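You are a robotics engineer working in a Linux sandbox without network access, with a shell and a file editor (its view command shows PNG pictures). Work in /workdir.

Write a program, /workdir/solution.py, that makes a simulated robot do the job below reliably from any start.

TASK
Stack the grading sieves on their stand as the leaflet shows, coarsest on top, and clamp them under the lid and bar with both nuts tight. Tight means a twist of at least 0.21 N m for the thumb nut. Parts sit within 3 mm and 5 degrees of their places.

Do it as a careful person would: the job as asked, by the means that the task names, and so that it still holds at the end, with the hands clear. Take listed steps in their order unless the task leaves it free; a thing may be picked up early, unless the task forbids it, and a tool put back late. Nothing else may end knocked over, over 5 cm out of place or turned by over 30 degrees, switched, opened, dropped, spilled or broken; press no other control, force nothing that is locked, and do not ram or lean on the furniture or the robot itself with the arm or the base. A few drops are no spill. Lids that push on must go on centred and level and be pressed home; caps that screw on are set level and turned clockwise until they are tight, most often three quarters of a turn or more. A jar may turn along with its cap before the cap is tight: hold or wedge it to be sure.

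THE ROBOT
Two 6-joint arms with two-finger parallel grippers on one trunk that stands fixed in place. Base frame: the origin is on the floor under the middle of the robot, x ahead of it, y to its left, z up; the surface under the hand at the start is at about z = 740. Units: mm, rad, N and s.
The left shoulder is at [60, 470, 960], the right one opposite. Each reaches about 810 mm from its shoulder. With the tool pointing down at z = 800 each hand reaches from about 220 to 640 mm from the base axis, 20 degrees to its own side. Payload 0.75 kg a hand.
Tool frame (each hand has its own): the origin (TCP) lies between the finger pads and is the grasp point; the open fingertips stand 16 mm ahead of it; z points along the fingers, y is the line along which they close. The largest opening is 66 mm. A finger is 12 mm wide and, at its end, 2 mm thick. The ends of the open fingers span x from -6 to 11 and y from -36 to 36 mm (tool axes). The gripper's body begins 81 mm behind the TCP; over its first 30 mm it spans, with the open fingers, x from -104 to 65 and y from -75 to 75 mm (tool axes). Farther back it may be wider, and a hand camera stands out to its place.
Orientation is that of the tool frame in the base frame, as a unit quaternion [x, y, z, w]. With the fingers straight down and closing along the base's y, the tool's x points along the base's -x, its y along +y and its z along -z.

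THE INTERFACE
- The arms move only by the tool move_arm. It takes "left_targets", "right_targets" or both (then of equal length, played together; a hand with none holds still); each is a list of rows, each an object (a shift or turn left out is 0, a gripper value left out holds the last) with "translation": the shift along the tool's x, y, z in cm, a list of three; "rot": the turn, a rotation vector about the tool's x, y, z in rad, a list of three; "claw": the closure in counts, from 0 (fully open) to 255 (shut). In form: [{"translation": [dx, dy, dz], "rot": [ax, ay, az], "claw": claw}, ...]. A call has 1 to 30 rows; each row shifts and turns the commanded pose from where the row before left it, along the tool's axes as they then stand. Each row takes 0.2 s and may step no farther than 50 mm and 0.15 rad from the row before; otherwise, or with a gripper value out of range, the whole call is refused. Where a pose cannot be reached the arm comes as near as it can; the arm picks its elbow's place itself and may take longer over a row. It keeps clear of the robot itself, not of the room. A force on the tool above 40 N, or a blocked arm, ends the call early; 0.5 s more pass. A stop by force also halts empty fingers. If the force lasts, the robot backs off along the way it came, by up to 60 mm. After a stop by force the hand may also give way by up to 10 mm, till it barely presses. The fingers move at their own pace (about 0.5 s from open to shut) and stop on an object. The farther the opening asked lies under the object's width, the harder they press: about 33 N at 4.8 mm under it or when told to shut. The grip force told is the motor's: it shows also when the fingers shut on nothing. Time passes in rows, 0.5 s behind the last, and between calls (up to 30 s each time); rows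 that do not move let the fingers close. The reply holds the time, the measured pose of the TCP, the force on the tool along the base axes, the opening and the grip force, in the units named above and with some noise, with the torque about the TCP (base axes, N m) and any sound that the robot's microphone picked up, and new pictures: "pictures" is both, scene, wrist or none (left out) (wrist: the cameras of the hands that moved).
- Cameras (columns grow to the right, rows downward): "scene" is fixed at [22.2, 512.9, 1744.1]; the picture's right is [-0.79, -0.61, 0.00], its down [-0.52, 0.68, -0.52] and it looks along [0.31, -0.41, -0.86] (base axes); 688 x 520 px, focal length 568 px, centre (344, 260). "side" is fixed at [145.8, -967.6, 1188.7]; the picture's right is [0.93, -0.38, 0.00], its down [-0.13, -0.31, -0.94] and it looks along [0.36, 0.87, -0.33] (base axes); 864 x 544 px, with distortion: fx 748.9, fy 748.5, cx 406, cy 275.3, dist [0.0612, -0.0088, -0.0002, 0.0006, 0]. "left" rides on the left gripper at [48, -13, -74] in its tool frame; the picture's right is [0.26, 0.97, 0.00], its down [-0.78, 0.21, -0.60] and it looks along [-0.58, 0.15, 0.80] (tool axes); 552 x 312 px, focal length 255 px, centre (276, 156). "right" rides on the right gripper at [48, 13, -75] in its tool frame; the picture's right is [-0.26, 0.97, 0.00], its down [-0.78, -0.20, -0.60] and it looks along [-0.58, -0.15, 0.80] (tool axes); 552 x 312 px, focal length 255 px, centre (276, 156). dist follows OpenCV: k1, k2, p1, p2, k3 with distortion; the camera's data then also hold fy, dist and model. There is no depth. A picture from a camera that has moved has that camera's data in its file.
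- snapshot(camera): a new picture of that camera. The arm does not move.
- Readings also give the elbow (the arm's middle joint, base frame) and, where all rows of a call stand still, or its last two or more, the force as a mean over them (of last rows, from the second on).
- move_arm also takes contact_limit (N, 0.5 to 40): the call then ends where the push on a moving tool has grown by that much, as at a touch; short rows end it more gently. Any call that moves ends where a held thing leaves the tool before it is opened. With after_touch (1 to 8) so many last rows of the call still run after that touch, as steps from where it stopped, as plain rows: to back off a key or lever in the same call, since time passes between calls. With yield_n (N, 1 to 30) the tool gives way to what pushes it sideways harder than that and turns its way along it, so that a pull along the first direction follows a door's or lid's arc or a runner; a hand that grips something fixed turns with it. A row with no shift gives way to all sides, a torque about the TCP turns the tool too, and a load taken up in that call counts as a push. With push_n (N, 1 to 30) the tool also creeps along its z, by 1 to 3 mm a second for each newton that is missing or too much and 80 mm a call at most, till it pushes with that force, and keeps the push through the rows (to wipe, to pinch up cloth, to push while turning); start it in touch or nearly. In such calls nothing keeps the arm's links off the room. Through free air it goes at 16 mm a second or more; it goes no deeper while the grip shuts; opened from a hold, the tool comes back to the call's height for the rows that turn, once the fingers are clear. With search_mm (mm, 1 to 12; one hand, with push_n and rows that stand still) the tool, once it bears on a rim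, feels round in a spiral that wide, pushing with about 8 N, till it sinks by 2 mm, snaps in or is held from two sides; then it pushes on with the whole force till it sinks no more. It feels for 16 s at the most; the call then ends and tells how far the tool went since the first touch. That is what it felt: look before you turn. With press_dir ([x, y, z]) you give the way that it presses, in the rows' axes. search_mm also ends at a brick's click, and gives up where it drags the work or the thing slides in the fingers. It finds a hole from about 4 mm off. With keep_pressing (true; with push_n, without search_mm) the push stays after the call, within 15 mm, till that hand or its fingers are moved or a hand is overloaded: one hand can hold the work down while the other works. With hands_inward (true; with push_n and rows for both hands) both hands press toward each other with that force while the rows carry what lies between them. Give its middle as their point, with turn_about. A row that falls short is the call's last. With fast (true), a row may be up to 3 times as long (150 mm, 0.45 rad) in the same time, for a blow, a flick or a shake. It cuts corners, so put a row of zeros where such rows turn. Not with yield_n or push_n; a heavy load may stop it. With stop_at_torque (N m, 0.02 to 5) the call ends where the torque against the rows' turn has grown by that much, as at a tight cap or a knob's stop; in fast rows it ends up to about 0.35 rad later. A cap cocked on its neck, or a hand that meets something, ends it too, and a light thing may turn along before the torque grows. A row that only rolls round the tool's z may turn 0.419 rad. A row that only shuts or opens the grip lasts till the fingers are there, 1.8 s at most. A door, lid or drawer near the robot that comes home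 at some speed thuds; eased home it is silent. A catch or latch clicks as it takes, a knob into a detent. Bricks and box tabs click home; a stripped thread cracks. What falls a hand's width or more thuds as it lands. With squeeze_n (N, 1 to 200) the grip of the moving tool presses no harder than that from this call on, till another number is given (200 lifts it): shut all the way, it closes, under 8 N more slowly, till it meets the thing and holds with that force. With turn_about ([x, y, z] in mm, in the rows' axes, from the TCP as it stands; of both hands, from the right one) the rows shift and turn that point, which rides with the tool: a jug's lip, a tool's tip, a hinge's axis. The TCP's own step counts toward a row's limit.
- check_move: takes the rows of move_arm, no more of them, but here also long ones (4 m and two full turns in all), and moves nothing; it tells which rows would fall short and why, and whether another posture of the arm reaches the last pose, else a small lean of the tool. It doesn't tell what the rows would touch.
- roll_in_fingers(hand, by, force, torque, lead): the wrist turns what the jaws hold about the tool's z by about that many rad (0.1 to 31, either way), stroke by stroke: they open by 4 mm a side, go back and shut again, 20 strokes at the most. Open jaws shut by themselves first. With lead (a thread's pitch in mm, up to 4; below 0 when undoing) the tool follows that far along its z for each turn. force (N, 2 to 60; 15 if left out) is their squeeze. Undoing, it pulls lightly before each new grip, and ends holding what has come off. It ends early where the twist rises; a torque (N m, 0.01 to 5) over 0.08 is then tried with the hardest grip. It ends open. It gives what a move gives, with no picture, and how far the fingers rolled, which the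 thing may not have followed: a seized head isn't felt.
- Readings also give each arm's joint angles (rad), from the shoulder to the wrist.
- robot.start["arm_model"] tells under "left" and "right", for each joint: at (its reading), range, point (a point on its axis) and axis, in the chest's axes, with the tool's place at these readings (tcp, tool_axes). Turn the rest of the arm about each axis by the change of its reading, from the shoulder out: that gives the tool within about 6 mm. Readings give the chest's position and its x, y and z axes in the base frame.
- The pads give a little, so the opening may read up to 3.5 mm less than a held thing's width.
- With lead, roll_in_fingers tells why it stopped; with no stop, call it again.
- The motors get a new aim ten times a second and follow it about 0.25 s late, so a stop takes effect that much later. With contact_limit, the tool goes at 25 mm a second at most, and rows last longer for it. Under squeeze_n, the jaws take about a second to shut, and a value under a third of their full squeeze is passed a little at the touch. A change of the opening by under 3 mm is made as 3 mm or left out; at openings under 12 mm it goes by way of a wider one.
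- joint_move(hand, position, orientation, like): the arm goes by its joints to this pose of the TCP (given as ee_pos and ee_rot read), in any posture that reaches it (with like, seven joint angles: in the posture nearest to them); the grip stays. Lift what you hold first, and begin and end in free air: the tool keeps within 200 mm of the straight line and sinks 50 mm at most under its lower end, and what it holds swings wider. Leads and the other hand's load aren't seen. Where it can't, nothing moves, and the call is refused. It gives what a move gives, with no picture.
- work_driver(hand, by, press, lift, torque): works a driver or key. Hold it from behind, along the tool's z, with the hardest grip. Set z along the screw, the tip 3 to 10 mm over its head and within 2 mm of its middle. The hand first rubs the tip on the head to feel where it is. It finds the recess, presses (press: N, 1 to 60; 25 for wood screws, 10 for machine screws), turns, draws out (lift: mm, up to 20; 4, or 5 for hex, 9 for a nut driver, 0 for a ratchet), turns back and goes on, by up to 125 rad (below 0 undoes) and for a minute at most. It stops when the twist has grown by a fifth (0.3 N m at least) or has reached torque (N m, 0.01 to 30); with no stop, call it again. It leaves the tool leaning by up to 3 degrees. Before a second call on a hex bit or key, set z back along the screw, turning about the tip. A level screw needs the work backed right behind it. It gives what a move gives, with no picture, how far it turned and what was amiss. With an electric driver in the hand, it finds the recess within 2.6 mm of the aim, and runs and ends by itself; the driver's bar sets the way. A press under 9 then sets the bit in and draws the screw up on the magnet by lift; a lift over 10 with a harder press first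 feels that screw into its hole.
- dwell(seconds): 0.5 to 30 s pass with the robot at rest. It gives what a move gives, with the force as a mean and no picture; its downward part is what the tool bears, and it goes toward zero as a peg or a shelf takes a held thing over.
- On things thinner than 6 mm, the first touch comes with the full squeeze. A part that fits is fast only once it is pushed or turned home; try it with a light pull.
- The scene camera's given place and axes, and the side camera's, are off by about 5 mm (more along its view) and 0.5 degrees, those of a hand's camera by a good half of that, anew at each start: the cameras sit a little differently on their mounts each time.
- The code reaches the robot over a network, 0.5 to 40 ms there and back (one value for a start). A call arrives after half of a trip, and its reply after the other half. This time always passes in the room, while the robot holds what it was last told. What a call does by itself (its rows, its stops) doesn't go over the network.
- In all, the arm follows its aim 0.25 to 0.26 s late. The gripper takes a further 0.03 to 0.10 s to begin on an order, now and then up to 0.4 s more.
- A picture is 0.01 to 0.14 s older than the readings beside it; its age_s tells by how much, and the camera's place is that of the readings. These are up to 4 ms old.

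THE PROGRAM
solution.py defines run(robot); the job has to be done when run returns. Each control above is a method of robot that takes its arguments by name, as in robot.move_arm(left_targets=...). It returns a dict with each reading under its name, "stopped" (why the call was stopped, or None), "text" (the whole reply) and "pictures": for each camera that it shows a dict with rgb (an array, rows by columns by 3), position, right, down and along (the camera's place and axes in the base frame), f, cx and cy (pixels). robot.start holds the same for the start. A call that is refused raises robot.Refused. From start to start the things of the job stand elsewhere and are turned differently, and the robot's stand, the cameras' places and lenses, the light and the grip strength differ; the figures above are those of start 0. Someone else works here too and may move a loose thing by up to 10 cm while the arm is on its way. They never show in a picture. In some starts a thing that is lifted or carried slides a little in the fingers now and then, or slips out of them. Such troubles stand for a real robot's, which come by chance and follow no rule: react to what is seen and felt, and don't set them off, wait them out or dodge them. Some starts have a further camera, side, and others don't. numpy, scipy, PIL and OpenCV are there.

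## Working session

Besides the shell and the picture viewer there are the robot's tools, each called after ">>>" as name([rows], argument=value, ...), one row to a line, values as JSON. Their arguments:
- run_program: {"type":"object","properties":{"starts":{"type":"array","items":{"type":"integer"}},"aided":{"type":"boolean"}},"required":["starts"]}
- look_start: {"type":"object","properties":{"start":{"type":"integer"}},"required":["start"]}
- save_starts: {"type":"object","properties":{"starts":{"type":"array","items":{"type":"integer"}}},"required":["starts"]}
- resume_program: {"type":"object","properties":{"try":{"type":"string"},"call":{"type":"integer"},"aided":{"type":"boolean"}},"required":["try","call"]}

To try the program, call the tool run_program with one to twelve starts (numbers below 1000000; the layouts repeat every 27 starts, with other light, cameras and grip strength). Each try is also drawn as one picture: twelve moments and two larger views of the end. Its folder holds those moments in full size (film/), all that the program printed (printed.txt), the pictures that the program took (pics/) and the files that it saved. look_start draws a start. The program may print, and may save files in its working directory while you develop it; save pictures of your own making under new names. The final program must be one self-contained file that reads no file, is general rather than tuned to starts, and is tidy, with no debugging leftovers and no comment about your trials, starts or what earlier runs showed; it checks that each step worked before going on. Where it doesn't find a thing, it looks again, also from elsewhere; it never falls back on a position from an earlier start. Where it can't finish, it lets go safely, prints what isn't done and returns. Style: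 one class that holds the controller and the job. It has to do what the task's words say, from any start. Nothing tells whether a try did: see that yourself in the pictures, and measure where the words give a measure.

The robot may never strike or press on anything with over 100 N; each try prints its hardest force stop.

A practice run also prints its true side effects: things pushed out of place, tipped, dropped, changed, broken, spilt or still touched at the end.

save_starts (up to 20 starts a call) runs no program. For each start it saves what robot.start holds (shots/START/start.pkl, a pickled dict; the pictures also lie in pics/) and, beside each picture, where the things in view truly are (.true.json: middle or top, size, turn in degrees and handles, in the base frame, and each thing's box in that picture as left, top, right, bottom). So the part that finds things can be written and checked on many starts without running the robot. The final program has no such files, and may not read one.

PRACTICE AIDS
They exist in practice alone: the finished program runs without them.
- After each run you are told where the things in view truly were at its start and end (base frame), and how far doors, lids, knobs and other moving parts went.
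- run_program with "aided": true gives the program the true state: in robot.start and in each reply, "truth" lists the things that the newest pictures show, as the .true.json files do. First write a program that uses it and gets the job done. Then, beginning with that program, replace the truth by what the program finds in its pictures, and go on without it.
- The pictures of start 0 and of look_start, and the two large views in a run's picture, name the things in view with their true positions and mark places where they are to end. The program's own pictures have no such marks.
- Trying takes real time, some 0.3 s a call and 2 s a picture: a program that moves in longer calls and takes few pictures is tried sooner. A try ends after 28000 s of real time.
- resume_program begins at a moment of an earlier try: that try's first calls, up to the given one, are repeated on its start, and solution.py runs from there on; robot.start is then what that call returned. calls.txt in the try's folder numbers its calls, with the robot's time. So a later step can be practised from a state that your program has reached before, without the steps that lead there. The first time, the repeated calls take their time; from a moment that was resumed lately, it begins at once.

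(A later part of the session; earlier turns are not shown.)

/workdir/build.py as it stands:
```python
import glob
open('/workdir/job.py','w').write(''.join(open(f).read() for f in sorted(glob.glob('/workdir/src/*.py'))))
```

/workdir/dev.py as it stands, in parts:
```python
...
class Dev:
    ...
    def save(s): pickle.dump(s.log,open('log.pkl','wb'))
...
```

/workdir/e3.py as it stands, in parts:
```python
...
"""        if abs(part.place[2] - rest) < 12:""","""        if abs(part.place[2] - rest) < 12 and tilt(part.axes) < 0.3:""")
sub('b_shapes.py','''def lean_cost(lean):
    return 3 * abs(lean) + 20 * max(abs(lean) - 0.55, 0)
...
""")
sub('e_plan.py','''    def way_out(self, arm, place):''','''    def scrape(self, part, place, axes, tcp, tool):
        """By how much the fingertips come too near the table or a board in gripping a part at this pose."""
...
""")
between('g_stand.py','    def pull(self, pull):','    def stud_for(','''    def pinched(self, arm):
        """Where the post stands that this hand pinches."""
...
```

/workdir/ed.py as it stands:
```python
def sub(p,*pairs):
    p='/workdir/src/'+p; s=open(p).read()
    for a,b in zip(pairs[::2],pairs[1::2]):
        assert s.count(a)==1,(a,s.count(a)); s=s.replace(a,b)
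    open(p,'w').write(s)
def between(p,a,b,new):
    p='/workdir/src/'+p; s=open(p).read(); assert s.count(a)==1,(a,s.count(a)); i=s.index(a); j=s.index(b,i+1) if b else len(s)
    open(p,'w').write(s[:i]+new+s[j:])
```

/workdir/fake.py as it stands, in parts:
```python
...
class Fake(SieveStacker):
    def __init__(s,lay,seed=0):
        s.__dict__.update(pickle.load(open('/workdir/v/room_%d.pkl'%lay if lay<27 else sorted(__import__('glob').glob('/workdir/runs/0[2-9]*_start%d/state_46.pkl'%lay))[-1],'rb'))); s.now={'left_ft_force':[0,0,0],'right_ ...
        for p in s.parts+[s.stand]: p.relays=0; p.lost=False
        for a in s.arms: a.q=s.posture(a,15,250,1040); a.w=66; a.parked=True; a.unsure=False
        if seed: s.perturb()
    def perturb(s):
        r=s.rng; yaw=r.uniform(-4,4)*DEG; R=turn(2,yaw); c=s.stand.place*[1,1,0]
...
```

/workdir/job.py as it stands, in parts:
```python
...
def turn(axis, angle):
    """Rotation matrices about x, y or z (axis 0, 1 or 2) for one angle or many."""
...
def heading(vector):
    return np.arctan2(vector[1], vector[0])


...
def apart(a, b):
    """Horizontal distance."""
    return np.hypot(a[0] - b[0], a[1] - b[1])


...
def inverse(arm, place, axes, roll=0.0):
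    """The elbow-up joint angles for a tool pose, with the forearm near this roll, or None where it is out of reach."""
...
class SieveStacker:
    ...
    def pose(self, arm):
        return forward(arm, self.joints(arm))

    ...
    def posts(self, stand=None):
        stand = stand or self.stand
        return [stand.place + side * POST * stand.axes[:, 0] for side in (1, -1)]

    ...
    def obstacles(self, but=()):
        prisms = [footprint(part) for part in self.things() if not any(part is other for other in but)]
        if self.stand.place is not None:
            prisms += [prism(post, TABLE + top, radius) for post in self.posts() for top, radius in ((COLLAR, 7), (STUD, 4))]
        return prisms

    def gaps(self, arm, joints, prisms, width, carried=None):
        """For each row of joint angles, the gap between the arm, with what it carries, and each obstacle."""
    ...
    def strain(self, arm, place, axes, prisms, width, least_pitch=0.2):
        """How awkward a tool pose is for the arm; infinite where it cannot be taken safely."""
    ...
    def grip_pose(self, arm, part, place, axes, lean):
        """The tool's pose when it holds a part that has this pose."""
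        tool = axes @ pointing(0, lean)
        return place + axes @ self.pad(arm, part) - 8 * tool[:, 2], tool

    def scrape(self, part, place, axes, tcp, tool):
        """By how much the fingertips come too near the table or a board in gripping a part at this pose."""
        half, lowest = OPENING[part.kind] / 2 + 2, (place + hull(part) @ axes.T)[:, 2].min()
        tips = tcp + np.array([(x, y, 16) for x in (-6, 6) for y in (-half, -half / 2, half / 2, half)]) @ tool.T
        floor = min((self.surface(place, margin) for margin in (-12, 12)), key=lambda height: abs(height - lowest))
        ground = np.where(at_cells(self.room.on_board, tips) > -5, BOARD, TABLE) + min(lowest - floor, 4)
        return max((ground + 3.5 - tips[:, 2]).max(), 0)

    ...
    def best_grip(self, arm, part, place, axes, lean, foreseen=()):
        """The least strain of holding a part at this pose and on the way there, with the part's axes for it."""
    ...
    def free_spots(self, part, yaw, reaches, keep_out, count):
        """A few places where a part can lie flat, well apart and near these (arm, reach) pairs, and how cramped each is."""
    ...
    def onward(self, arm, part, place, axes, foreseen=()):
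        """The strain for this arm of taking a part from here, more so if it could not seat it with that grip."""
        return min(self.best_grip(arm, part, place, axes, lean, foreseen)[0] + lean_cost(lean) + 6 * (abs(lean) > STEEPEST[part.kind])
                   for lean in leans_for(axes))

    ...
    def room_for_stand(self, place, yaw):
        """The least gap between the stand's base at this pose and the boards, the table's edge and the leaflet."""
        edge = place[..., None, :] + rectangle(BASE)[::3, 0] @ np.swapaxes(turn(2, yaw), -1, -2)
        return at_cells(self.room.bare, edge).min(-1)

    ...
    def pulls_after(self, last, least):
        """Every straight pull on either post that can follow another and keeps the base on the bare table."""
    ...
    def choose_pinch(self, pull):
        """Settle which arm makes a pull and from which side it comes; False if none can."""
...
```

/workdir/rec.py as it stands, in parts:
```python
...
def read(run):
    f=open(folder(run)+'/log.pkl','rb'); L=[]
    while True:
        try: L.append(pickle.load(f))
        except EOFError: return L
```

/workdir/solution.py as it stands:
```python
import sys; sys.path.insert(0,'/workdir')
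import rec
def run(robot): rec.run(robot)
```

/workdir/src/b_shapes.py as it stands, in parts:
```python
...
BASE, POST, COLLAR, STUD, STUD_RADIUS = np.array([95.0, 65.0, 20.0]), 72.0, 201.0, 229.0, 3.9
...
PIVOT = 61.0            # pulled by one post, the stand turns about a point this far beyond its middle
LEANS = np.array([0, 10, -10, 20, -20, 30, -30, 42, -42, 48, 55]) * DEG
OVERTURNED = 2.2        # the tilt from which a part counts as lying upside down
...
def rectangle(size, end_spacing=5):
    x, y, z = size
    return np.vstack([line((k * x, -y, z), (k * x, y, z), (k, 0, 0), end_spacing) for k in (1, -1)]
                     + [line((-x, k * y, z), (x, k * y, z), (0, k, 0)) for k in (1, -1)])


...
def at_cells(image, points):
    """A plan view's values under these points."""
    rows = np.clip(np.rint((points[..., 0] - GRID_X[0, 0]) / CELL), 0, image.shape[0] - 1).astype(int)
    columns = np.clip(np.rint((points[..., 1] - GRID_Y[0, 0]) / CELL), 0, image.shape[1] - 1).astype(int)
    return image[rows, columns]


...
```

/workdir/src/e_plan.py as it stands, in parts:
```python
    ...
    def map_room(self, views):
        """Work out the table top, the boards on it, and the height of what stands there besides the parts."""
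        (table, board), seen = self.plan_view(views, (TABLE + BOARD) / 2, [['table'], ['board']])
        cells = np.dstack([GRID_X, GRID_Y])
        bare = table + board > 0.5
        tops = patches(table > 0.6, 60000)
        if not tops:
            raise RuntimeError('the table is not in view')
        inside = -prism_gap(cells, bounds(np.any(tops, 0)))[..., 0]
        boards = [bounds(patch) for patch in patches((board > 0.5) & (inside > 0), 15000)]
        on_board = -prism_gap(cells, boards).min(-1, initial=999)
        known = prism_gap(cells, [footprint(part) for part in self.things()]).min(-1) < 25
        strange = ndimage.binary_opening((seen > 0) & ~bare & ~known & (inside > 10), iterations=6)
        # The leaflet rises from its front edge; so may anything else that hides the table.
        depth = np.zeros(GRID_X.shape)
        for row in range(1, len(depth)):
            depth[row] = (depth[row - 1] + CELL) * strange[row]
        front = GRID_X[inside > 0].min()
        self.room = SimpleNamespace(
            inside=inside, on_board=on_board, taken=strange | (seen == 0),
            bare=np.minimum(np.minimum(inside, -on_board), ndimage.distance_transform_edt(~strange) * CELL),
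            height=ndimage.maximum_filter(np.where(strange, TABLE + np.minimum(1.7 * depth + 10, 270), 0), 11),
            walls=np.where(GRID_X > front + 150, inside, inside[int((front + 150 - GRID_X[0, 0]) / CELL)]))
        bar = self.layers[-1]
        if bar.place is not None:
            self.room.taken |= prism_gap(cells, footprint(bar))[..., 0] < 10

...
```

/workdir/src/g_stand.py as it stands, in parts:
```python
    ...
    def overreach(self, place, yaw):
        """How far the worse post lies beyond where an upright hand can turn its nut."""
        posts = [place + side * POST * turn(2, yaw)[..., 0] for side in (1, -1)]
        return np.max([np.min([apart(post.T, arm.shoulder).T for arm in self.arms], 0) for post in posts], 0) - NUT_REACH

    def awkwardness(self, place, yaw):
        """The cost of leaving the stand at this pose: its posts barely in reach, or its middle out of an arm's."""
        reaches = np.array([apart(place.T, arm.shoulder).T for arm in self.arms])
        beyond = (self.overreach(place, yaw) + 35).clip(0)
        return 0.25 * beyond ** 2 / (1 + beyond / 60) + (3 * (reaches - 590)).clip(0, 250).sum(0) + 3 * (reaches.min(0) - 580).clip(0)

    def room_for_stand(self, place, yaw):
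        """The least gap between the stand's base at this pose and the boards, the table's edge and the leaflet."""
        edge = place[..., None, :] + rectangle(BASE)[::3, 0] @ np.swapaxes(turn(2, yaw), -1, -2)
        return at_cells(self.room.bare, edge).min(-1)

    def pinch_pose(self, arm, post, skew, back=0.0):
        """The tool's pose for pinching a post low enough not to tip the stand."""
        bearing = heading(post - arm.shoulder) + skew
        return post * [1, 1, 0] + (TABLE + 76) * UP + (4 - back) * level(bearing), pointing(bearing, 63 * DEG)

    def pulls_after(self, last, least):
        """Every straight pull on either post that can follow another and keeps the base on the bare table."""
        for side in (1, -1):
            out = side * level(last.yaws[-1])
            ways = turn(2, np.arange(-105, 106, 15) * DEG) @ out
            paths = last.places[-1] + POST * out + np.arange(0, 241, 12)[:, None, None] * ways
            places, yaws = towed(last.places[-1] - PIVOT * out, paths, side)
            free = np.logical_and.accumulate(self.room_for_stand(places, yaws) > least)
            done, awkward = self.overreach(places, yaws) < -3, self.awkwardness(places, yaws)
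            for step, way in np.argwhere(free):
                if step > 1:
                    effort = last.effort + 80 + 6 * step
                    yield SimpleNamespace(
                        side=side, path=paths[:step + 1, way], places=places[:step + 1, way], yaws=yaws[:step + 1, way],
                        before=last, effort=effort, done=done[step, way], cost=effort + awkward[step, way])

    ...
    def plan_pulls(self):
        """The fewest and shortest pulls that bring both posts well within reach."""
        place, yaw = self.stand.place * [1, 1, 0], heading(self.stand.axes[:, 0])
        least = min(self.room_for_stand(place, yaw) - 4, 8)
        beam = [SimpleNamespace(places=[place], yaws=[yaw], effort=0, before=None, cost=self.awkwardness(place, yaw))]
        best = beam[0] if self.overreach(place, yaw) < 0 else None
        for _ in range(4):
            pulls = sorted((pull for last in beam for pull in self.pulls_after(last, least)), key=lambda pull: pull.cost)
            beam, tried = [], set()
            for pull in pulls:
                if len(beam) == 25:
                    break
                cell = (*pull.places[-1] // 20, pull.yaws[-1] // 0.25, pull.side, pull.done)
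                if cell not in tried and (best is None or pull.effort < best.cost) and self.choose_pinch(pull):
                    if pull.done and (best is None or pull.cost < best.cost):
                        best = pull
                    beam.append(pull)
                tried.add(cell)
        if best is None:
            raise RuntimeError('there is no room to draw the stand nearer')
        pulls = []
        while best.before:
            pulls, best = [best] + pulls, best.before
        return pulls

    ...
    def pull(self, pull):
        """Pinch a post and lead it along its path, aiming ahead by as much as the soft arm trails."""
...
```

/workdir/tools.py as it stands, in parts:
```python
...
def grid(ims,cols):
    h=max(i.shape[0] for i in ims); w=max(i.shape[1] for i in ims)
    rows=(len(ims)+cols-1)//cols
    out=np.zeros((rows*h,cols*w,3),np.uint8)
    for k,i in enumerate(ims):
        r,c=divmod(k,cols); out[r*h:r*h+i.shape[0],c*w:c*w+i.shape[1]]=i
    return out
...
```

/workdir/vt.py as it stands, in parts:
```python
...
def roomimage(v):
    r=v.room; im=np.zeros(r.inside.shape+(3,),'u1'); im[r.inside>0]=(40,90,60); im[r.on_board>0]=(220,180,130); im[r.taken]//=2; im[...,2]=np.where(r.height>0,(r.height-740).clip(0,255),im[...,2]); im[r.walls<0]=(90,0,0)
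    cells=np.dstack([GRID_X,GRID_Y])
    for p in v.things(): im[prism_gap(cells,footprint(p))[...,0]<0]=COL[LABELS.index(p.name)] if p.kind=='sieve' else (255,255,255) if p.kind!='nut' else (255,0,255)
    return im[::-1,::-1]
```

View /workdir/v/f_7_2.png

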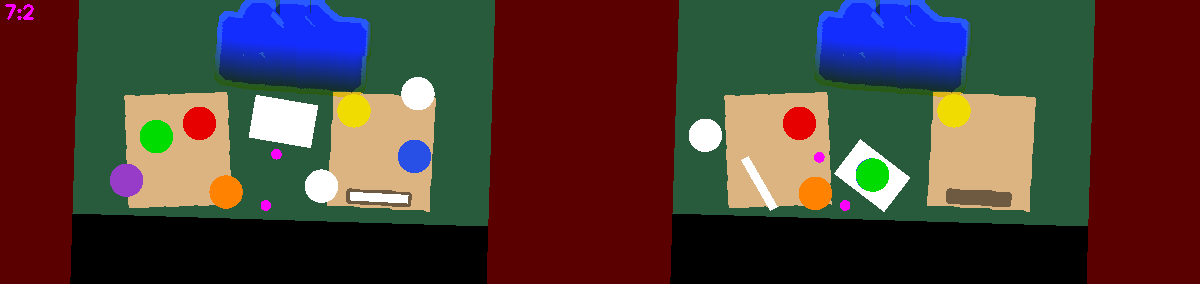

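```bash
cd /workdir && export OMP_NUM_THREADS=1 && cat > t58.py <<'E'
from fake import *
for seed in (0,2):
    f=Fake(7,seed); p=f.layers[4]; arm=f.arms[1]; print(p.name,p.place,apart(p.place,arm.shoulder))
    for lean in LEANS[-3:]:
        best=[]
        for spun in turn(2,np.arange(0,360,15)*DEG):
            tcp,tool=f.grip_pose(arm,p,p.place,spun,lean); row=[]
            for pt in (tcp,tcp+50*UP,tcp-80*tool[:,2]):
                j=inverse(arm,pt,tool)
                row.append(None if j is None else (round(j[2],2),round(j[3],2),round(j[4],2),round(f.gaps(arm,j,f.obstacles(but=[p]),30).min())))
            if row[0]: print('  ',round(lean/DEG),round(heading(spun[:,0])/DEG),str(row).replace('np.float64',''))
import pickle
print(sorted([(round(min(apart(p.place,a.shoulder) for a in f.arms)),l,p.name) for l in range(27) for f in [Fake(l)] for p in f.parts])[-14:])
E
python t58.py
```

```text
yellow [ 656.1 -119.5  748. ] 691.5291551596125
   -42 165 [((0.94), (-0.81), (0.81), 12), ((0.94), (-0.76), (0.87), 62), ((1.19), (-0.84), (0.85), 55)]
   -42 180 [((1.07), (-0.77), (0.56), 12), ((1.07), (-0.68), (0.62), 62), ((1.37), (-0.84), (0.57), 57)]
   -42 -165 [((1.09), (-0.48), (0.37), 12), ((1.1), (-0.39), (0.45), 44), ((1.43), (-0.6), (0.34), 57)]
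   -42 -135 [((0.83), (0.51), (0.55), -15), ((0.84), (0.45), (0.63), 33), ((1.23), (0.64), (0.49), 42)]
   48 15 [((0.94), (-0.81), (0.44), 26), ((0.96), (-0.7), (0.5), 74), ((1.35), (-1.04), (0.4), 71)]
   48 30 [((1.12), (-0.4), (0.19), 26), ((1.14), (-0.28), (0.27), 76), ((1.51), (-0.81), (0.11), 80)]
   48 45 [((1.19), (0.88), (0.23), 26), ((1.21), (0.66), (0.29), 76), ((1.55), (1.23), (0.21), 75)]
   48 60 [((1.16), (1.08), (0.48), 26), ((1.18), (0.95), (0.53), 76), ((1.48), (1.19), (0.5), 56)]
   48 75 [((1.02), (1.02), (0.76), 26), ((1.04), (0.95), (0.81), 66), ((1.28), (1.04), (0.81), 55)]
   55 15 [((1.04), (-1.3), (0.37), 18), ((1.08), (-1.13), (0.39), 68), ((1.46), (1.53), (-0.4), 55)]
   55 30 [((1.22), (1.16), (-0.09), 18), ((1.25), (-1.09), (0.09), 68), ((1.62), (0.54), (-0.18), 62)]
   55 45 [((1.28), (-1.3), (-0.21), 18), ((1.31), (1.45), (0.2), 68), ((1.65), (-0.97), (-0.28), 58)]
   55 60 [((1.23), (1.49), (0.48), 18), ((1.26), (1.34), (0.49), 68), ((1.57), (-1.55), (-0.54), 35)]
   55 75 [((1.08), (1.25), (0.77), 18), ((1.11), (1.18), (0.79), 54), ((1.35), (1.27), (0.83), 34)]
yellow [667.9 -63.5 748. ] 731.2617113199532
   -42 -165 [((0.72), (-0.4), (0.58), 12), ((0.73), (-0.36), (0.65), 49), ((1.18), (-0.54), (0.48), 56)]
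   48 45 [((0.86), (0.38), (0.34), 26), ((0.88), (0.31), (0.41), 76), ((1.32), (0.67), (0.22), 78)]
   48 60 [((0.84), (0.8), (0.52), 26), ((0.87), (0.71), (0.58), 76), ((1.27), (1.0), (0.49), 58)]
   55 30 [((0.87), (-0.74), (0.21), 18), ((0.91), (-0.57), (0.26), 68), ((1.38), (1.41), (-0.16), 64)]
   55 45 [((0.98), (0.98), (0.17), 18), ((1.02), (0.71), (0.22), 68), ((1.45), (-1.2), (-0.17), 60)]
   55 60 [((0.95), (1.21), (0.45), 18), ((0.99), (1.08), (0.48), 68), ((1.38), (1.47), (0.47), 37)]
[(620, 19, 'second nut'), (624, 14, 'green'), (625, 19, 'yellow'), (633, 5, 'green'), (640, 25, 'green'), (648, 24, 'yellow'), (649, 9, 'lid'), (661, 16, 'yellow'), (670, 14, 'lid'), (674, 14, 'yellow'), (684, 9, 'yellow'), (687, 18, 'yellow'), (692, 7, 'lid'), (692, 7, 'yellow')]
```

```bash
cd /workdir && export OMP_NUM_THREADS=1 && cat > t58.py <<'E'
from fake import *
f=Fake(7,2); p=f.layers[4]; arm=f.arms[1]
f.stand.place=np.array([474,181,740.]); f.stand.axes=turn(2,52*DEG)
for q in f.parts:
    if q is not p: q.place=np.array([474,181,760.])
print([(round(l/DEG),round(f.best_grip(arm,p,p.place,p.axes,l)[0],1)) for l in LEANS])
for yaw in (45,60):
    tcp,tool=f.grip_pose(arm,p,p.place,turn(2,yaw*DEG),48*DEG); print(f.scrape(p,p.place,turn(2,yaw*DEG),tcp,tool),[f.strain(arm,pt,tool,f.obstacles(but=[p]),30) for pt in (tcp,tcp+50*UP,tcp-80*tool[:,2])])
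for s,c in f.free_spots(p,0,[(arm,620),(f.arms[0],430)],(),12):
    print(s,round(apart(s,arm.shoulder)),[(round(l/DEG),round(f.best_grip(arm,p,s,p.axes,l)[0],1)) for l in LEANS[-4:]],f.onward(f.arms[0],p,s,p.axes))
E
python t58.py; grep -c . fk/a.txt fk/b.txt;  grep -v ' ok ' fk/*.txt | cut -c1-600
```

```text
[(0, inf), (10, inf), (-10, inf), (20, inf), (-20, inf), (30, inf), (-30, inf), (42, inf), (-42, inf), (48, inf), (55, inf)]
0 [inf, np.float64(0.24088711785988237), np.float64(1.3561389083280098)]
0 [inf, np.float64(0.016683473327292062), np.float64(0.3997543543591404)]
[492. -20. 748.] 624 [(42, np.float64(0.0)), (-42, np.float64(0.9)), (48, np.float64(0.5)), (55, np.float64(1.2))] 1.1274005424244913
[528. -20. 748.] 649 [(42, np.float64(0.0)), (-42, np.float64(1.0)), (48, np.float64(0.7)), (55, np.float64(1.5))] 1.7302183819900416
[498. -56. 748.] 603 [(42, np.float64(0.0)), (-42, np.float64(0.9)), (48, np.float64(0.5)), (55, np.float64(1.3))] 1.5917331080379402
[564. -26. 748.] 672 [(42, np.float64(0.0)), (-42, np.float64(0.9)), (48, np.float64(1.0)), (55, np.float64(2.0))] 13.886261672618263
[534. -56. 748.] 629 [(42, np.float64(0.0)), (-42, np.float64(0.9)), (48, np.float64(0.8)), (55, np.float64(1.6))] 13.345744741565813
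[492. -92. 748.] 574 [(42, np.float64(0.0)), (-42, np.float64(0.9)), (48, np.float64(0.5)), (55, np.float64(1.3))] 12.194061979591345
[528. -92. 748.] 602 [(42, 0.0), (-42, np.float64(0.9)), (48, np.float64(0.3)), (55, np.float64(1.1))] inf
[600. -26. 748.] 699 [(42, np.float64(0.0)), (-42, np.float64(0.9)), (48, np.float64(0.7)), (55, inf)] inf
[570. -62. 748.] 653 [(42, np.float64(0.0)), (-42, np.float64(1.0)), (48, np.float64(0.5)), (55, np.float64(1.3))] inf
[ 492. -128.  748.] 551 [(42, np.float64(0.0)), (-42, np.float64(0.9)), (48, np.float64(0.8)), (55, np.float64(1.6))] inf
[564. -98. 748.] 626 [(42, np.float64(0.0)), (-42, np.float64(0.9)), (48, np.float64(0.6)), (55, np.float64(1.4))] inf
[ 528. -128.  748.] 580 [(42, np.float64(0.1)), (-42, np.float64(0.9)), (48, np.float64(0.7)), (55, np.float64(1.5))] inf
fk/a.txt:29
fk/b.txt:28
fk/b.txt:7:2 FAIL ora:l0/0>420,352 pan:l0/0>510,430 bar:r10/1>444,-14 bar:l10/2>450,520 lid:r48/9>498,-50 lid:l30/2>594,682 fir:l0/0>528,340 sec:l0/1>384,262 pulll STAND[474 181]/52(513) blu:r0/0>498,-56 blu:l-30/5 | 808s cpu69 Setback: no arm can bring the yellow to its place Not done
```

```bash
cd /workdir && sleep 578; grep -c . fk/a.txt fk/b.txt
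```

```text
fk/a.txt:40
fk/b.txt:39
```

```bash
cd /workdir && sleep 578; grep -c . fk/a.txt fk/b.txt; grep -v ' ok ' fk/*.txt | cut -c1-600
```

```text
fk/a.txt:51
fk/b.txt:48
fk/a.txt:7:101 FAIL | 2s cpu1 Setback: there is no room to draw the stand nearer Not done
fk/a.txt:19:101 FAIL | 2s cpu2 Setback: there is no room to draw the stand nearer Not done
fk/b.txt:7:2 FAIL ora:l0/0>420,352 pan:l0/0>510,430 bar:r10/1>444,-14 bar:l10/2>450,520 lid:r48/9>498,-50 lid:l30/2>594,682 fir:l0/0>528,340 sec:l0/1>384,262 pulll STAND[474 181]/52(513) blu:r0/0>498,-56 blu:l-30/5 | 808s cpu69 Setback: no arm can bring the yellow to its place Not done
```

```bash
cd /workdir && export OMP_NUM_THREADS=1 && cat > t58.py <<'E'
from fake import *
ims=[]
for l,s in ((7,0),(7,101),(19,0),(19,101)):
    f=Fake(l,s); print(l,s,f.stand.place,heading(f.stand.axes[:,0])/DEG,[round(apart(p,a.shoulder)) for p in f.posts() for a in f.arms],f.room_for_stand(f.stand.place,heading(f.stand.axes[:,0]))); ims.append(roomimage(f))
save('a',grid(ims,2))
print(sorted([(round(min(apart(p,a.shoulder) for p in f.posts() for a in f.arms)),l) for l in range(27) for f in [Fake(l)]])[-10:])
E
python t58.py
```

```text
7 0 [639.4 113.7 739.7] 81.99815993720152 [655, 881, 712, 766] 30.594117081556707
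7 101 [650.   86.9 739.7] 83.8610374959281 [674, 867, 739, 758] 33.13608305156178
19 0 [538.  29. 740.] 145.32071052574005 [579, 683, 722, 706] 28.727783847483323
19 101 [564.9  62.7 740. ] 143.03236610186 [577, 729, 721, 746] 28.89117732340074
[(594, 14), (598, 6), (601, 26), (602, 20), (608, 1), (615, 21), (615, 25), (618, 0), (620, 22), (655, 7)]
```

View /workdir/v/a.png

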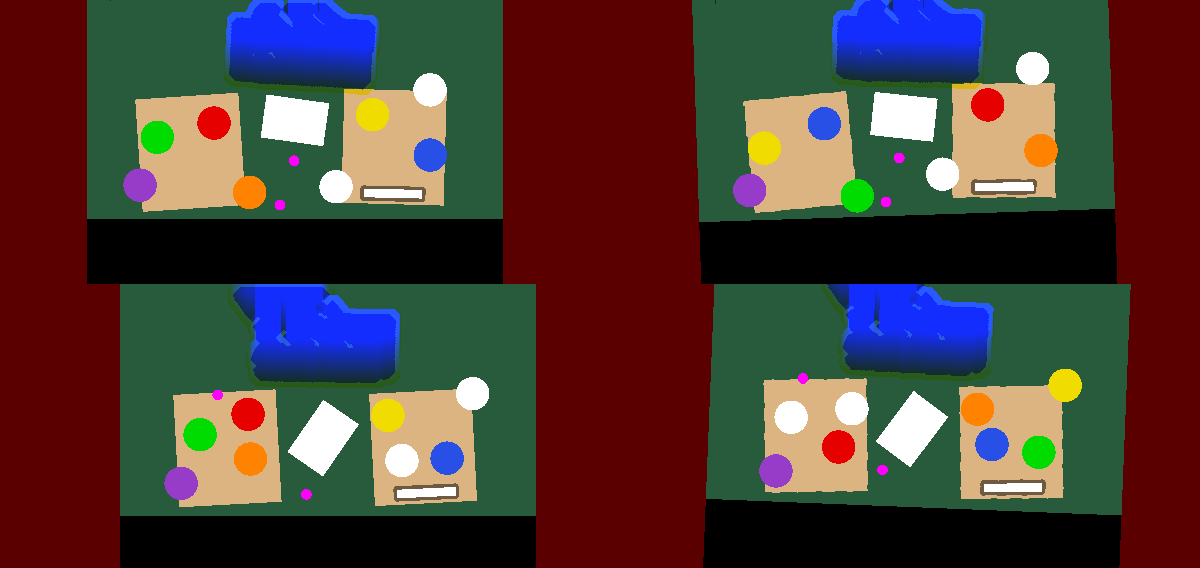

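```bash
cd /workdir && export OMP_NUM_THREADS=1 && grep -v ' ok ' fk/*.txt | cut -c1-100; python - <<'E'
from ed import *
sub('e_plan.py','bare=np.minimum(np.minimum(inside, -on_board),','bare=np.minimum(np.minimum(inside + OVERHANG, -on_board),')
sub('b_shapes.py','''LEANS = np.array(''','''OVERHANG = 40.0         # how far its base may stand out over the table's edge, if nothing else brings it within reach
LEANS = np.array(''')
between('g_stand.py','    def awkwardness(','    def pinch_pose(','''    def awkwardness(self, place, yaw):
        """The cost of leaving the stand at this pose: its posts barely in reach, its middle out of an arm's, or an overhang."""
        reaches = np.array([apart(place.T, arm.shoulder).T for arm in self.arms])
        beyond = (self.overreach(place, yaw) + 35).clip(0)
        cost = 0.25 * beyond ** 2 / (1 + beyond / 60) + 25 * (8 - self.margin(self.room.inside, place, yaw)).clip(0)
        return cost + (3 * (reaches - 590)).clip(0, 250).sum(0) + 3 * (reaches.min(0) - 580).clip(0)

    @staticmethod
    def margin(distances, place, yaw):
        """The least value of a plan view along the edge of the stand's base at this pose."""
        edge = place[..., None, :] + rectangle(BASE)[::3, 0] @ np.swapaxes(turn(2, yaw), -1, -2)
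        return at_cells(distances, edge).min(-1)

''')
sub('g_stand.py','self.room_for_stand(places, yaws) > least','self.margin(self.room.bare, places, yaws) > least','min(self.room_for_stand(place, yaw) - 4, 8)','min(self.margin(self.room.bare, place, yaw) - 4, 8)')
s=open('/workdir/fake.py').read()
s=s.replace("        if seed: s.perturb()\n","        r=s.room; r.bare=np.minimum(np.where(r.bare<r.inside,r.bare,999),np.minimum(r.inside+OVERHANG,-r.on_board))\n        if seed: s.perturb()\n")
open('/workdir/fake.py','w').write(s)
E
cat > t58.py <<'E'
from fake import *
for l,s in [(7,101),(19,101)]+[(l,0) for l in range(27)]+[(l,s) for l in (7,19,12) for s in range(3,12)]:
    f=Fake(l,s)
    try: P=f.plan_pulls()
    except RuntimeError as e: print(l,s,e); continue
    if P: p=P[-1]; print(l,s,len(P),p.places[-1][:2],round(p.yaws[-1]/DEG),round(f.overreach(p.places[-1],p.yaws[-1])),round(f.margin(f.room.inside,p.places[-1],p.yaws[-1])),end=' | ',flush=True)
E
python t58.py
```

```text
fk/a.txt:7:101 FAIL | 2s cpu1 Setback: there is no room to draw the stand nearer Not done
fk/a.txt:19:101 FAIL | 2s cpu2 Setback: there is no room to draw the stand nearer Not done
fk/b.txt:7:2 FAIL ora:l0/0>420,352 pan:l0/0>510,430 bar:r10/1>444,-14 bar:l10/2>450,520 lid:r48/9>49
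7 101 there is no room to draw the stand nearer
19 101 there is no room to draw the stand nearer
0 0 3 [394.2  15. ] 76 -26 10 | 1 0 2 [371.3  31.1] 56 -30 14 | 2 0 2 [372.2  17.7] 72 -38 38 | 3 0 2 [356.7  29.9] 55 -38 56 | 4 0 2 [357.6  18.5] 89 -37 39 | 5 0 2 [401.6  17.5] 76 -19 14 | 6 0 2 [356.5  35.4] 62 -34 8 | 7 0 2 [466.6 144.2] 49 -20 14 | 8 0 2 [381.  -13.8] 102 -34 43 | 10 0 2 [363.2  34. ] 62 -32 10 | 11 0 2 [419.  112.3] 45 -35 16 | 12 0 1 [360.   94.6] -176 -23 10 | 13 0 2 [377.4  26.4] 64 -30 22 | 14 0 1 [426.5 172.8] 1 -19 26 | 15 0 1 [354.3 103.8] 179 -29 7 | 16 0 1 [456.8 176.1] 38 -30 92 | 17 0 2 [351.6  38. ] -93 -25 40 | 18 0 1 [419.1 213.9] -16 -39 10 | 19 0 3 [398.    1.4] 90 -25 28 | 20 0 2 [390.8  -7.3] 98 -29 62 | 21 0 2 [383.2   1.6] 89 -35 70 | 22 0 2 [378.3  24.8] 67 -30 28 | 23 0 2 [388.9   7.2] 81 -29 58 | 24 0 1 [495.8 211.4] 57 -33 140 | 25 0 3 [386.   -4.5] -83 -31 10 | 26 0 2 [390.8  -5.5] 98 -28 67 | 7 3 4 [461.8 111.3] 47 -3 -2 | 7 4 2 [455.2 149. ] 47 -29 14 | 7 5 2 [466.6 154.8] 54 -26 8 | 7 6 2 [470.9 161.6] 55 -27 16 | 7 7 2 [444.5 131.3] 48 -30 14 | 7 8 there is no room to draw the stand nearer
7 9 2 [476.1 161. ] 51 -22 14 | 7 10 there is no room to draw the stand nearer
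7 11 2 [467.7 139.3] 47 -13 14 | 19 3 3 [401.   5.] 83 -21 22 | 19 4 3 [399.8   4.8] 83 -23 8 | 19 5 3 [405.1  38.3] -113 -4 14 | 19 6 3 [387.9 -26. ] 116 -25 10 | 19 7 3 [389.1 -15.6] 101 -27 32 | 19 8 3 [397.5  -2.3] 94 -24 50 | 19 9 3 [382.4 -10. ] 100 -35 26 | 19 10 3 [389.9 -29. ] 116 -21 10 | 19 11 3 [396.7  34.8] -113 -12 14 | 12 3 1 [341.4  64.3] -172 -18 10 | 12 4 1 [345.4  62.2] -166 -20 14 | 12 5 1 [356.4  86.4] -164 -32 16 | 12 6 3 [363.2  39. ] -101 -23 14 | 12 7 1 [334.1  69.4] -177 -22 10 | 12 8 2 [368.2  33.7] -125 -29 16 | 12 9 1 [369.4  85.1] -167 -19 16 | 12 10 1 [364.7  85.5] -165 -24 16 | 12 11 1 [381.4  94.4] -172 -12 10 | 
```

```bash
cd /workdir && export OMP_NUM_THREADS=1 && cat > t58.py <<'E'
from fake import *
for l,s in [(7,101),(19,101),(7,8),(7,10)]:
    f=Fake(l,s); place, yaw = f.stand.place * [1, 1, 0], heading(f.stand.axes[:, 0]); print(l,s,place,yaw/DEG,[round(apart(p,a.shoulder)) for p in f.posts() for a in f.arms])
    beam = [SimpleNamespace(places=[place], yaws=[yaw], effort=0, before=None)]
    for d in range(3):
        P=sorted((p for b in beam for p in f.pulls_after(b,8)),key=lambda p:p.cost); ok=[]; tried=set(); n=0
        for p in P:
            cell = (*p.places[-1] // 20, p.yaws[-1] // 0.25, p.side, p.done)
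            if cell in tried: continue
            tried.add(cell); n+=1
            if f.choose_pinch(p): ok.append(p)
            if len(ok)==25: break
        print('  ',d,len(P),n,len(ok),sum(p.done for p in P),[(int(p.places[-1][0]),int(p.places[-1][1]),round(p.yaws[-1]/DEG),round(f.overreach(p.places[-1],p.yaws[-1]))) for p in ok[:6]])
        beam=ok
    for arm in f.arms[:1]:
        post=min(f.posts(),key=lambda p:apart(p,arm.shoulder))
        for skew in (0,.44,-.44):
            j=inverse(arm,*f.pinch_pose(arm,post,skew)); print('   ',j if j is None else (np.round(j,2).tolist(),f.gaps(arm,j,[],52)))
E
python t58.py
```

```text
7 101 [650.   86.9   0. ] 83.8610374959281 [674, 867, 739, 758]
   0 130 49 25 0 [(489, 101, 164, 84), (500, 100, 162, 95), (511, 99, 159, 105), (522, 98, 157, 115), (542, 95, 151, 134), (575, 119, 133, 145)]
   1 3494 33 25 0 [(492, 141, -161, 38), (490, 135, -166, 44), (482, 120, 11, 49), (459, 105, 177, 50), (460, 100, 180, 52), (505, 140, -163, 51)]
   2 4302 25 25 4 [(476, 115, 53, 8), (484, 116, 52, 12), (473, 134, 26, 18), (465, 142, -165, 19), (460, 153, -176, 18), (455, 150, -178, 17)]
    ([0.48, 0.89, 1.38, -0.0, -0.23, 0.0], array([[251.5,  46. , 794. , 106.5]]))
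    ([0.62, 0.96, 1.25, 1.42, -0.52, -1.11], array([[232.9,  46. , 794. , 106.5]]))
    ([0.34, 0.96, 1.25, -1.42, -0.52, 1.11], array([[261.8,  46. , 794. , 106.5]]))
19 101 [564.9  62.7   0. ] 143.03236610186 [577, 729, 721, 746]
   0 136 25 25 0 [(435, 47, -178, 66), (436, 75, 171, 56), (447, 75, 170, 65), (446, 49, -180, 74), (424, 75, 173, 46), (445, 18, -167, 82)]
   1 3853 26 25 0 [(451, 72, -132, 19), (438, 74, -125, 18), (451, 56, -139, 29), (466, 69, -137, 30), (450, 85, -151, 25), (449, 99, -167, 32)]
   2 3440 25 25 3 [(433, 34, -112, 10), (440, 39, -118, 17), (434, 45, -115, 18), (443, 43, -122, 21), (441, 40, -109, 21), (451, 74, -134, 15)]
    ([0.68, 0.68, 1.87, -0.0, -0.51, 0.0], array([[176. ,  46. , 794. , 106.5]]))
    ([0.86, 0.72, 1.76, 1.04, -0.64, -0.63], array([[145.6,  46. , 794. , 106.5]]))
    ([0.51, 0.72, 1.76, -1.04, -0.64, 0.63], array([[218.8,  46. , 794. , 106.5]]))
7 8 [644.1  78.    0. ] 83.72302542199606 [673, 857, 740, 748]
   0 133 54 25 0 [(483, 92, 164, 85), (505, 91, 159, 105), (516, 89, 157, 115), (526, 88, 154, 125), (546, 85, 148, 144), (569, 110, 132, 146)]
   1 3425 34 25 0 [(484, 126, -166, 44), (454, 92, 180, 52), (448, 93, -179, 46), (469, 85, 16, 54), (479, 106, 8, 56), (463, 106, 169, 58)]
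   2 4400 25 25 2 [(464, 108, 44, 5), (468, 115, 41, 7), (465, 105, -137, 8), (482, 109, 48, 14), (464, 94, 47, 9), (466, 135, -164, 23)]
    ([0.5, 0.89, 1.39, -0.0, -0.24, 0.0], array([[249.5,  46. , 794. , 106.5]]))
    ([0.64, 0.95, 1.25, 1.42, -0.52, -1.1], array([[230.5,  46. , 794. , 106.5]]))
    ([0.35, 0.95, 1.25, -1.42, -0.52, 1.1], array([[260.9,  46. , 794. , 106.5]]))
7 10 [650.   83.5   0. ] 83.20100697257811 [676, 865, 740, 755]
   0 132 53 25 0 [(489, 99, 163, 86), (500, 98, 161, 96), (522, 96, 156, 116), (542, 93, 150, 136), (575, 116, 132, 147), (562, 90, 144, 154)]
   1 3397 31 25 0 [(491, 133, -166, 46), (471, 90, 19, 50), (460, 104, 176, 52), (460, 99, 179, 53), (466, 121, 166, 53), (454, 100, -180, 46)]
   2 4347 27 25 1 [(476, 113, 52, 8), (484, 114, 52, 13), (477, 122, 38, 15), (478, 114, 41, 16), (477, 99, 43, 21), (456, 148, -179, 19)]
    ([0.48, 0.9, 1.37, -0.0, -0.23, -0.0], array([[251.2,  46. , 794. , 106.5]]))
    ([0.63, 0.96, 1.23, 1.44, -0.52, -1.13], array([[232.4,  46. , 794. , 106.5]]))
    ([0.34, 0.96, 1.23, -1.44, -0.52, 1.13], array([[261. ,  46. , 794. , 106.5]]))
```

```bash
cd /workdir && export OMP_NUM_THREADS=1 && python - <<'E'
from ed import *
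between('g_stand.py','            for pull in pulls:\n                if len(beam) == 25','        if best is None:\n            raise','''            for pull in pulls:
                better = pull.done and (best is None or pull.cost < best.cost)
                promising = len(beam) < 25 and (best is None or pull.effort < best.cost)
                cell = (*pull.places[-1] // 20, pull.yaws[-1] // 0.25, pull.side, pull.done)
                if (better or promising) and cell not in tried and self.choose_pinch(pull):
                    best, beam = pull if better else best, beam + [pull]
                tried.add(cell)
''')
E
cat > t59.py <<'E'
from fake import *
for l,s in [(7,101),(19,101),(7,8),(7,10)]+[(l,s) for l in (7,19) for s in range(12,22)]:
    f=Fake(l,s); t=time.process_time()
    try: P=f.plan_pulls()
    except RuntimeError as e: print(l,s,e); continue
    if P: p=P[-1]; print(l,s,len(P),p.places[-1][:2],round(p.yaws[-1]/DEG),round(f.overreach(p.places[-1],p.yaws[-1])),round(f.margin(f.room.inside,p.places[-1],p.yaws[-1])),'%.0fs'%(time.process_time()-t),end=' | ',flush=True)
E
python t59.py; grep -c . fk/*.txt
```

```text
7 101 3 [431.8 151.3] -178 -3 -16 1s | 19 101 4 [401.3  36.8] -108 -6 -16 1s | 7 8 4 [455.6 108.2] 49 -5 -4 1s | 7 10 3 [455.2 112.7] 45 -6 -8 1s | 7 12 3 [466.5 129.9] 53 -10 10 1s | 7 13 2 [442.2 118.1] 48 -22 14 1s | 7 14 2 [460.  147.2] 50 -27 14 1s | 7 15 2 [451.7 146.2] 47 -30 14 1s | 7 16 2 [445.3 145.8] 47 -36 14 1s | 7 17 2 [462.8 146.6] 51 -26 14 1s | 7 18 3 [454.9 108.2] 45 -4 10 1s | 7 19 2 [445.3 122.2] 49 -23 10 1s | 7 20 2 [464.8 145.6] 58 -16 8 1s | 7 21 2 [467.2 151.6] 54 -23 8 1s | 19 12 3 [389.7  30.5] -122 -21 8 1s | 19 13 3 [392.2  29. ] -120 -20 8 1s | 19 14 3 [399.7  -3.7] 91 -23 26 1s | 19 15 3 [395.6  32.6] -125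 -14 8 1s | 19 16 3 [367.6  22.6] 83 -32 8 1s | 19 17 3 [393.8  15. ] -94 -20 8 1s | 19 18 3 [413.1  30.1] -117 -7 4 1s | 19 19 3 [393.2  -9.9] 100 -28 20 1s | 19 20 3 [413.1  35.2] -120 -3 10 1s | 19 21 3 [397.9  21.1] 76 -19 10 1s | fk/a.txt:54
fk/b.txt:52
```

```bash
cd /workdir && export OMP_NUM_THREADS=1 && sleep 100; grep -c . fk/*.txt; grep -v ' ok ' fk/*.txt | cut -c1-100; python build.py; cp solution.py dev_solution.py; cp job.py solution.py; rm -rf src_028; cp -r src src_028; pgrep -fa fake.py | cut -c1-50
```

```text
fk/a.txt:54
fk/b.txt:54
fk/a.txt:7:101 FAIL | 2s cpu1 Setback: there is no room to draw the stand nearer Not done
fk/a.txt:19:101 FAIL | 2s cpu2 Setback: there is no room to draw the stand nearer Not done
fk/b.txt:7:2 FAIL ora:l0/0>420,352 pan:l0/0>510,430 bar:r10/1>444,-14 bar:l10/2>450,520 lid:r48/9>49
```

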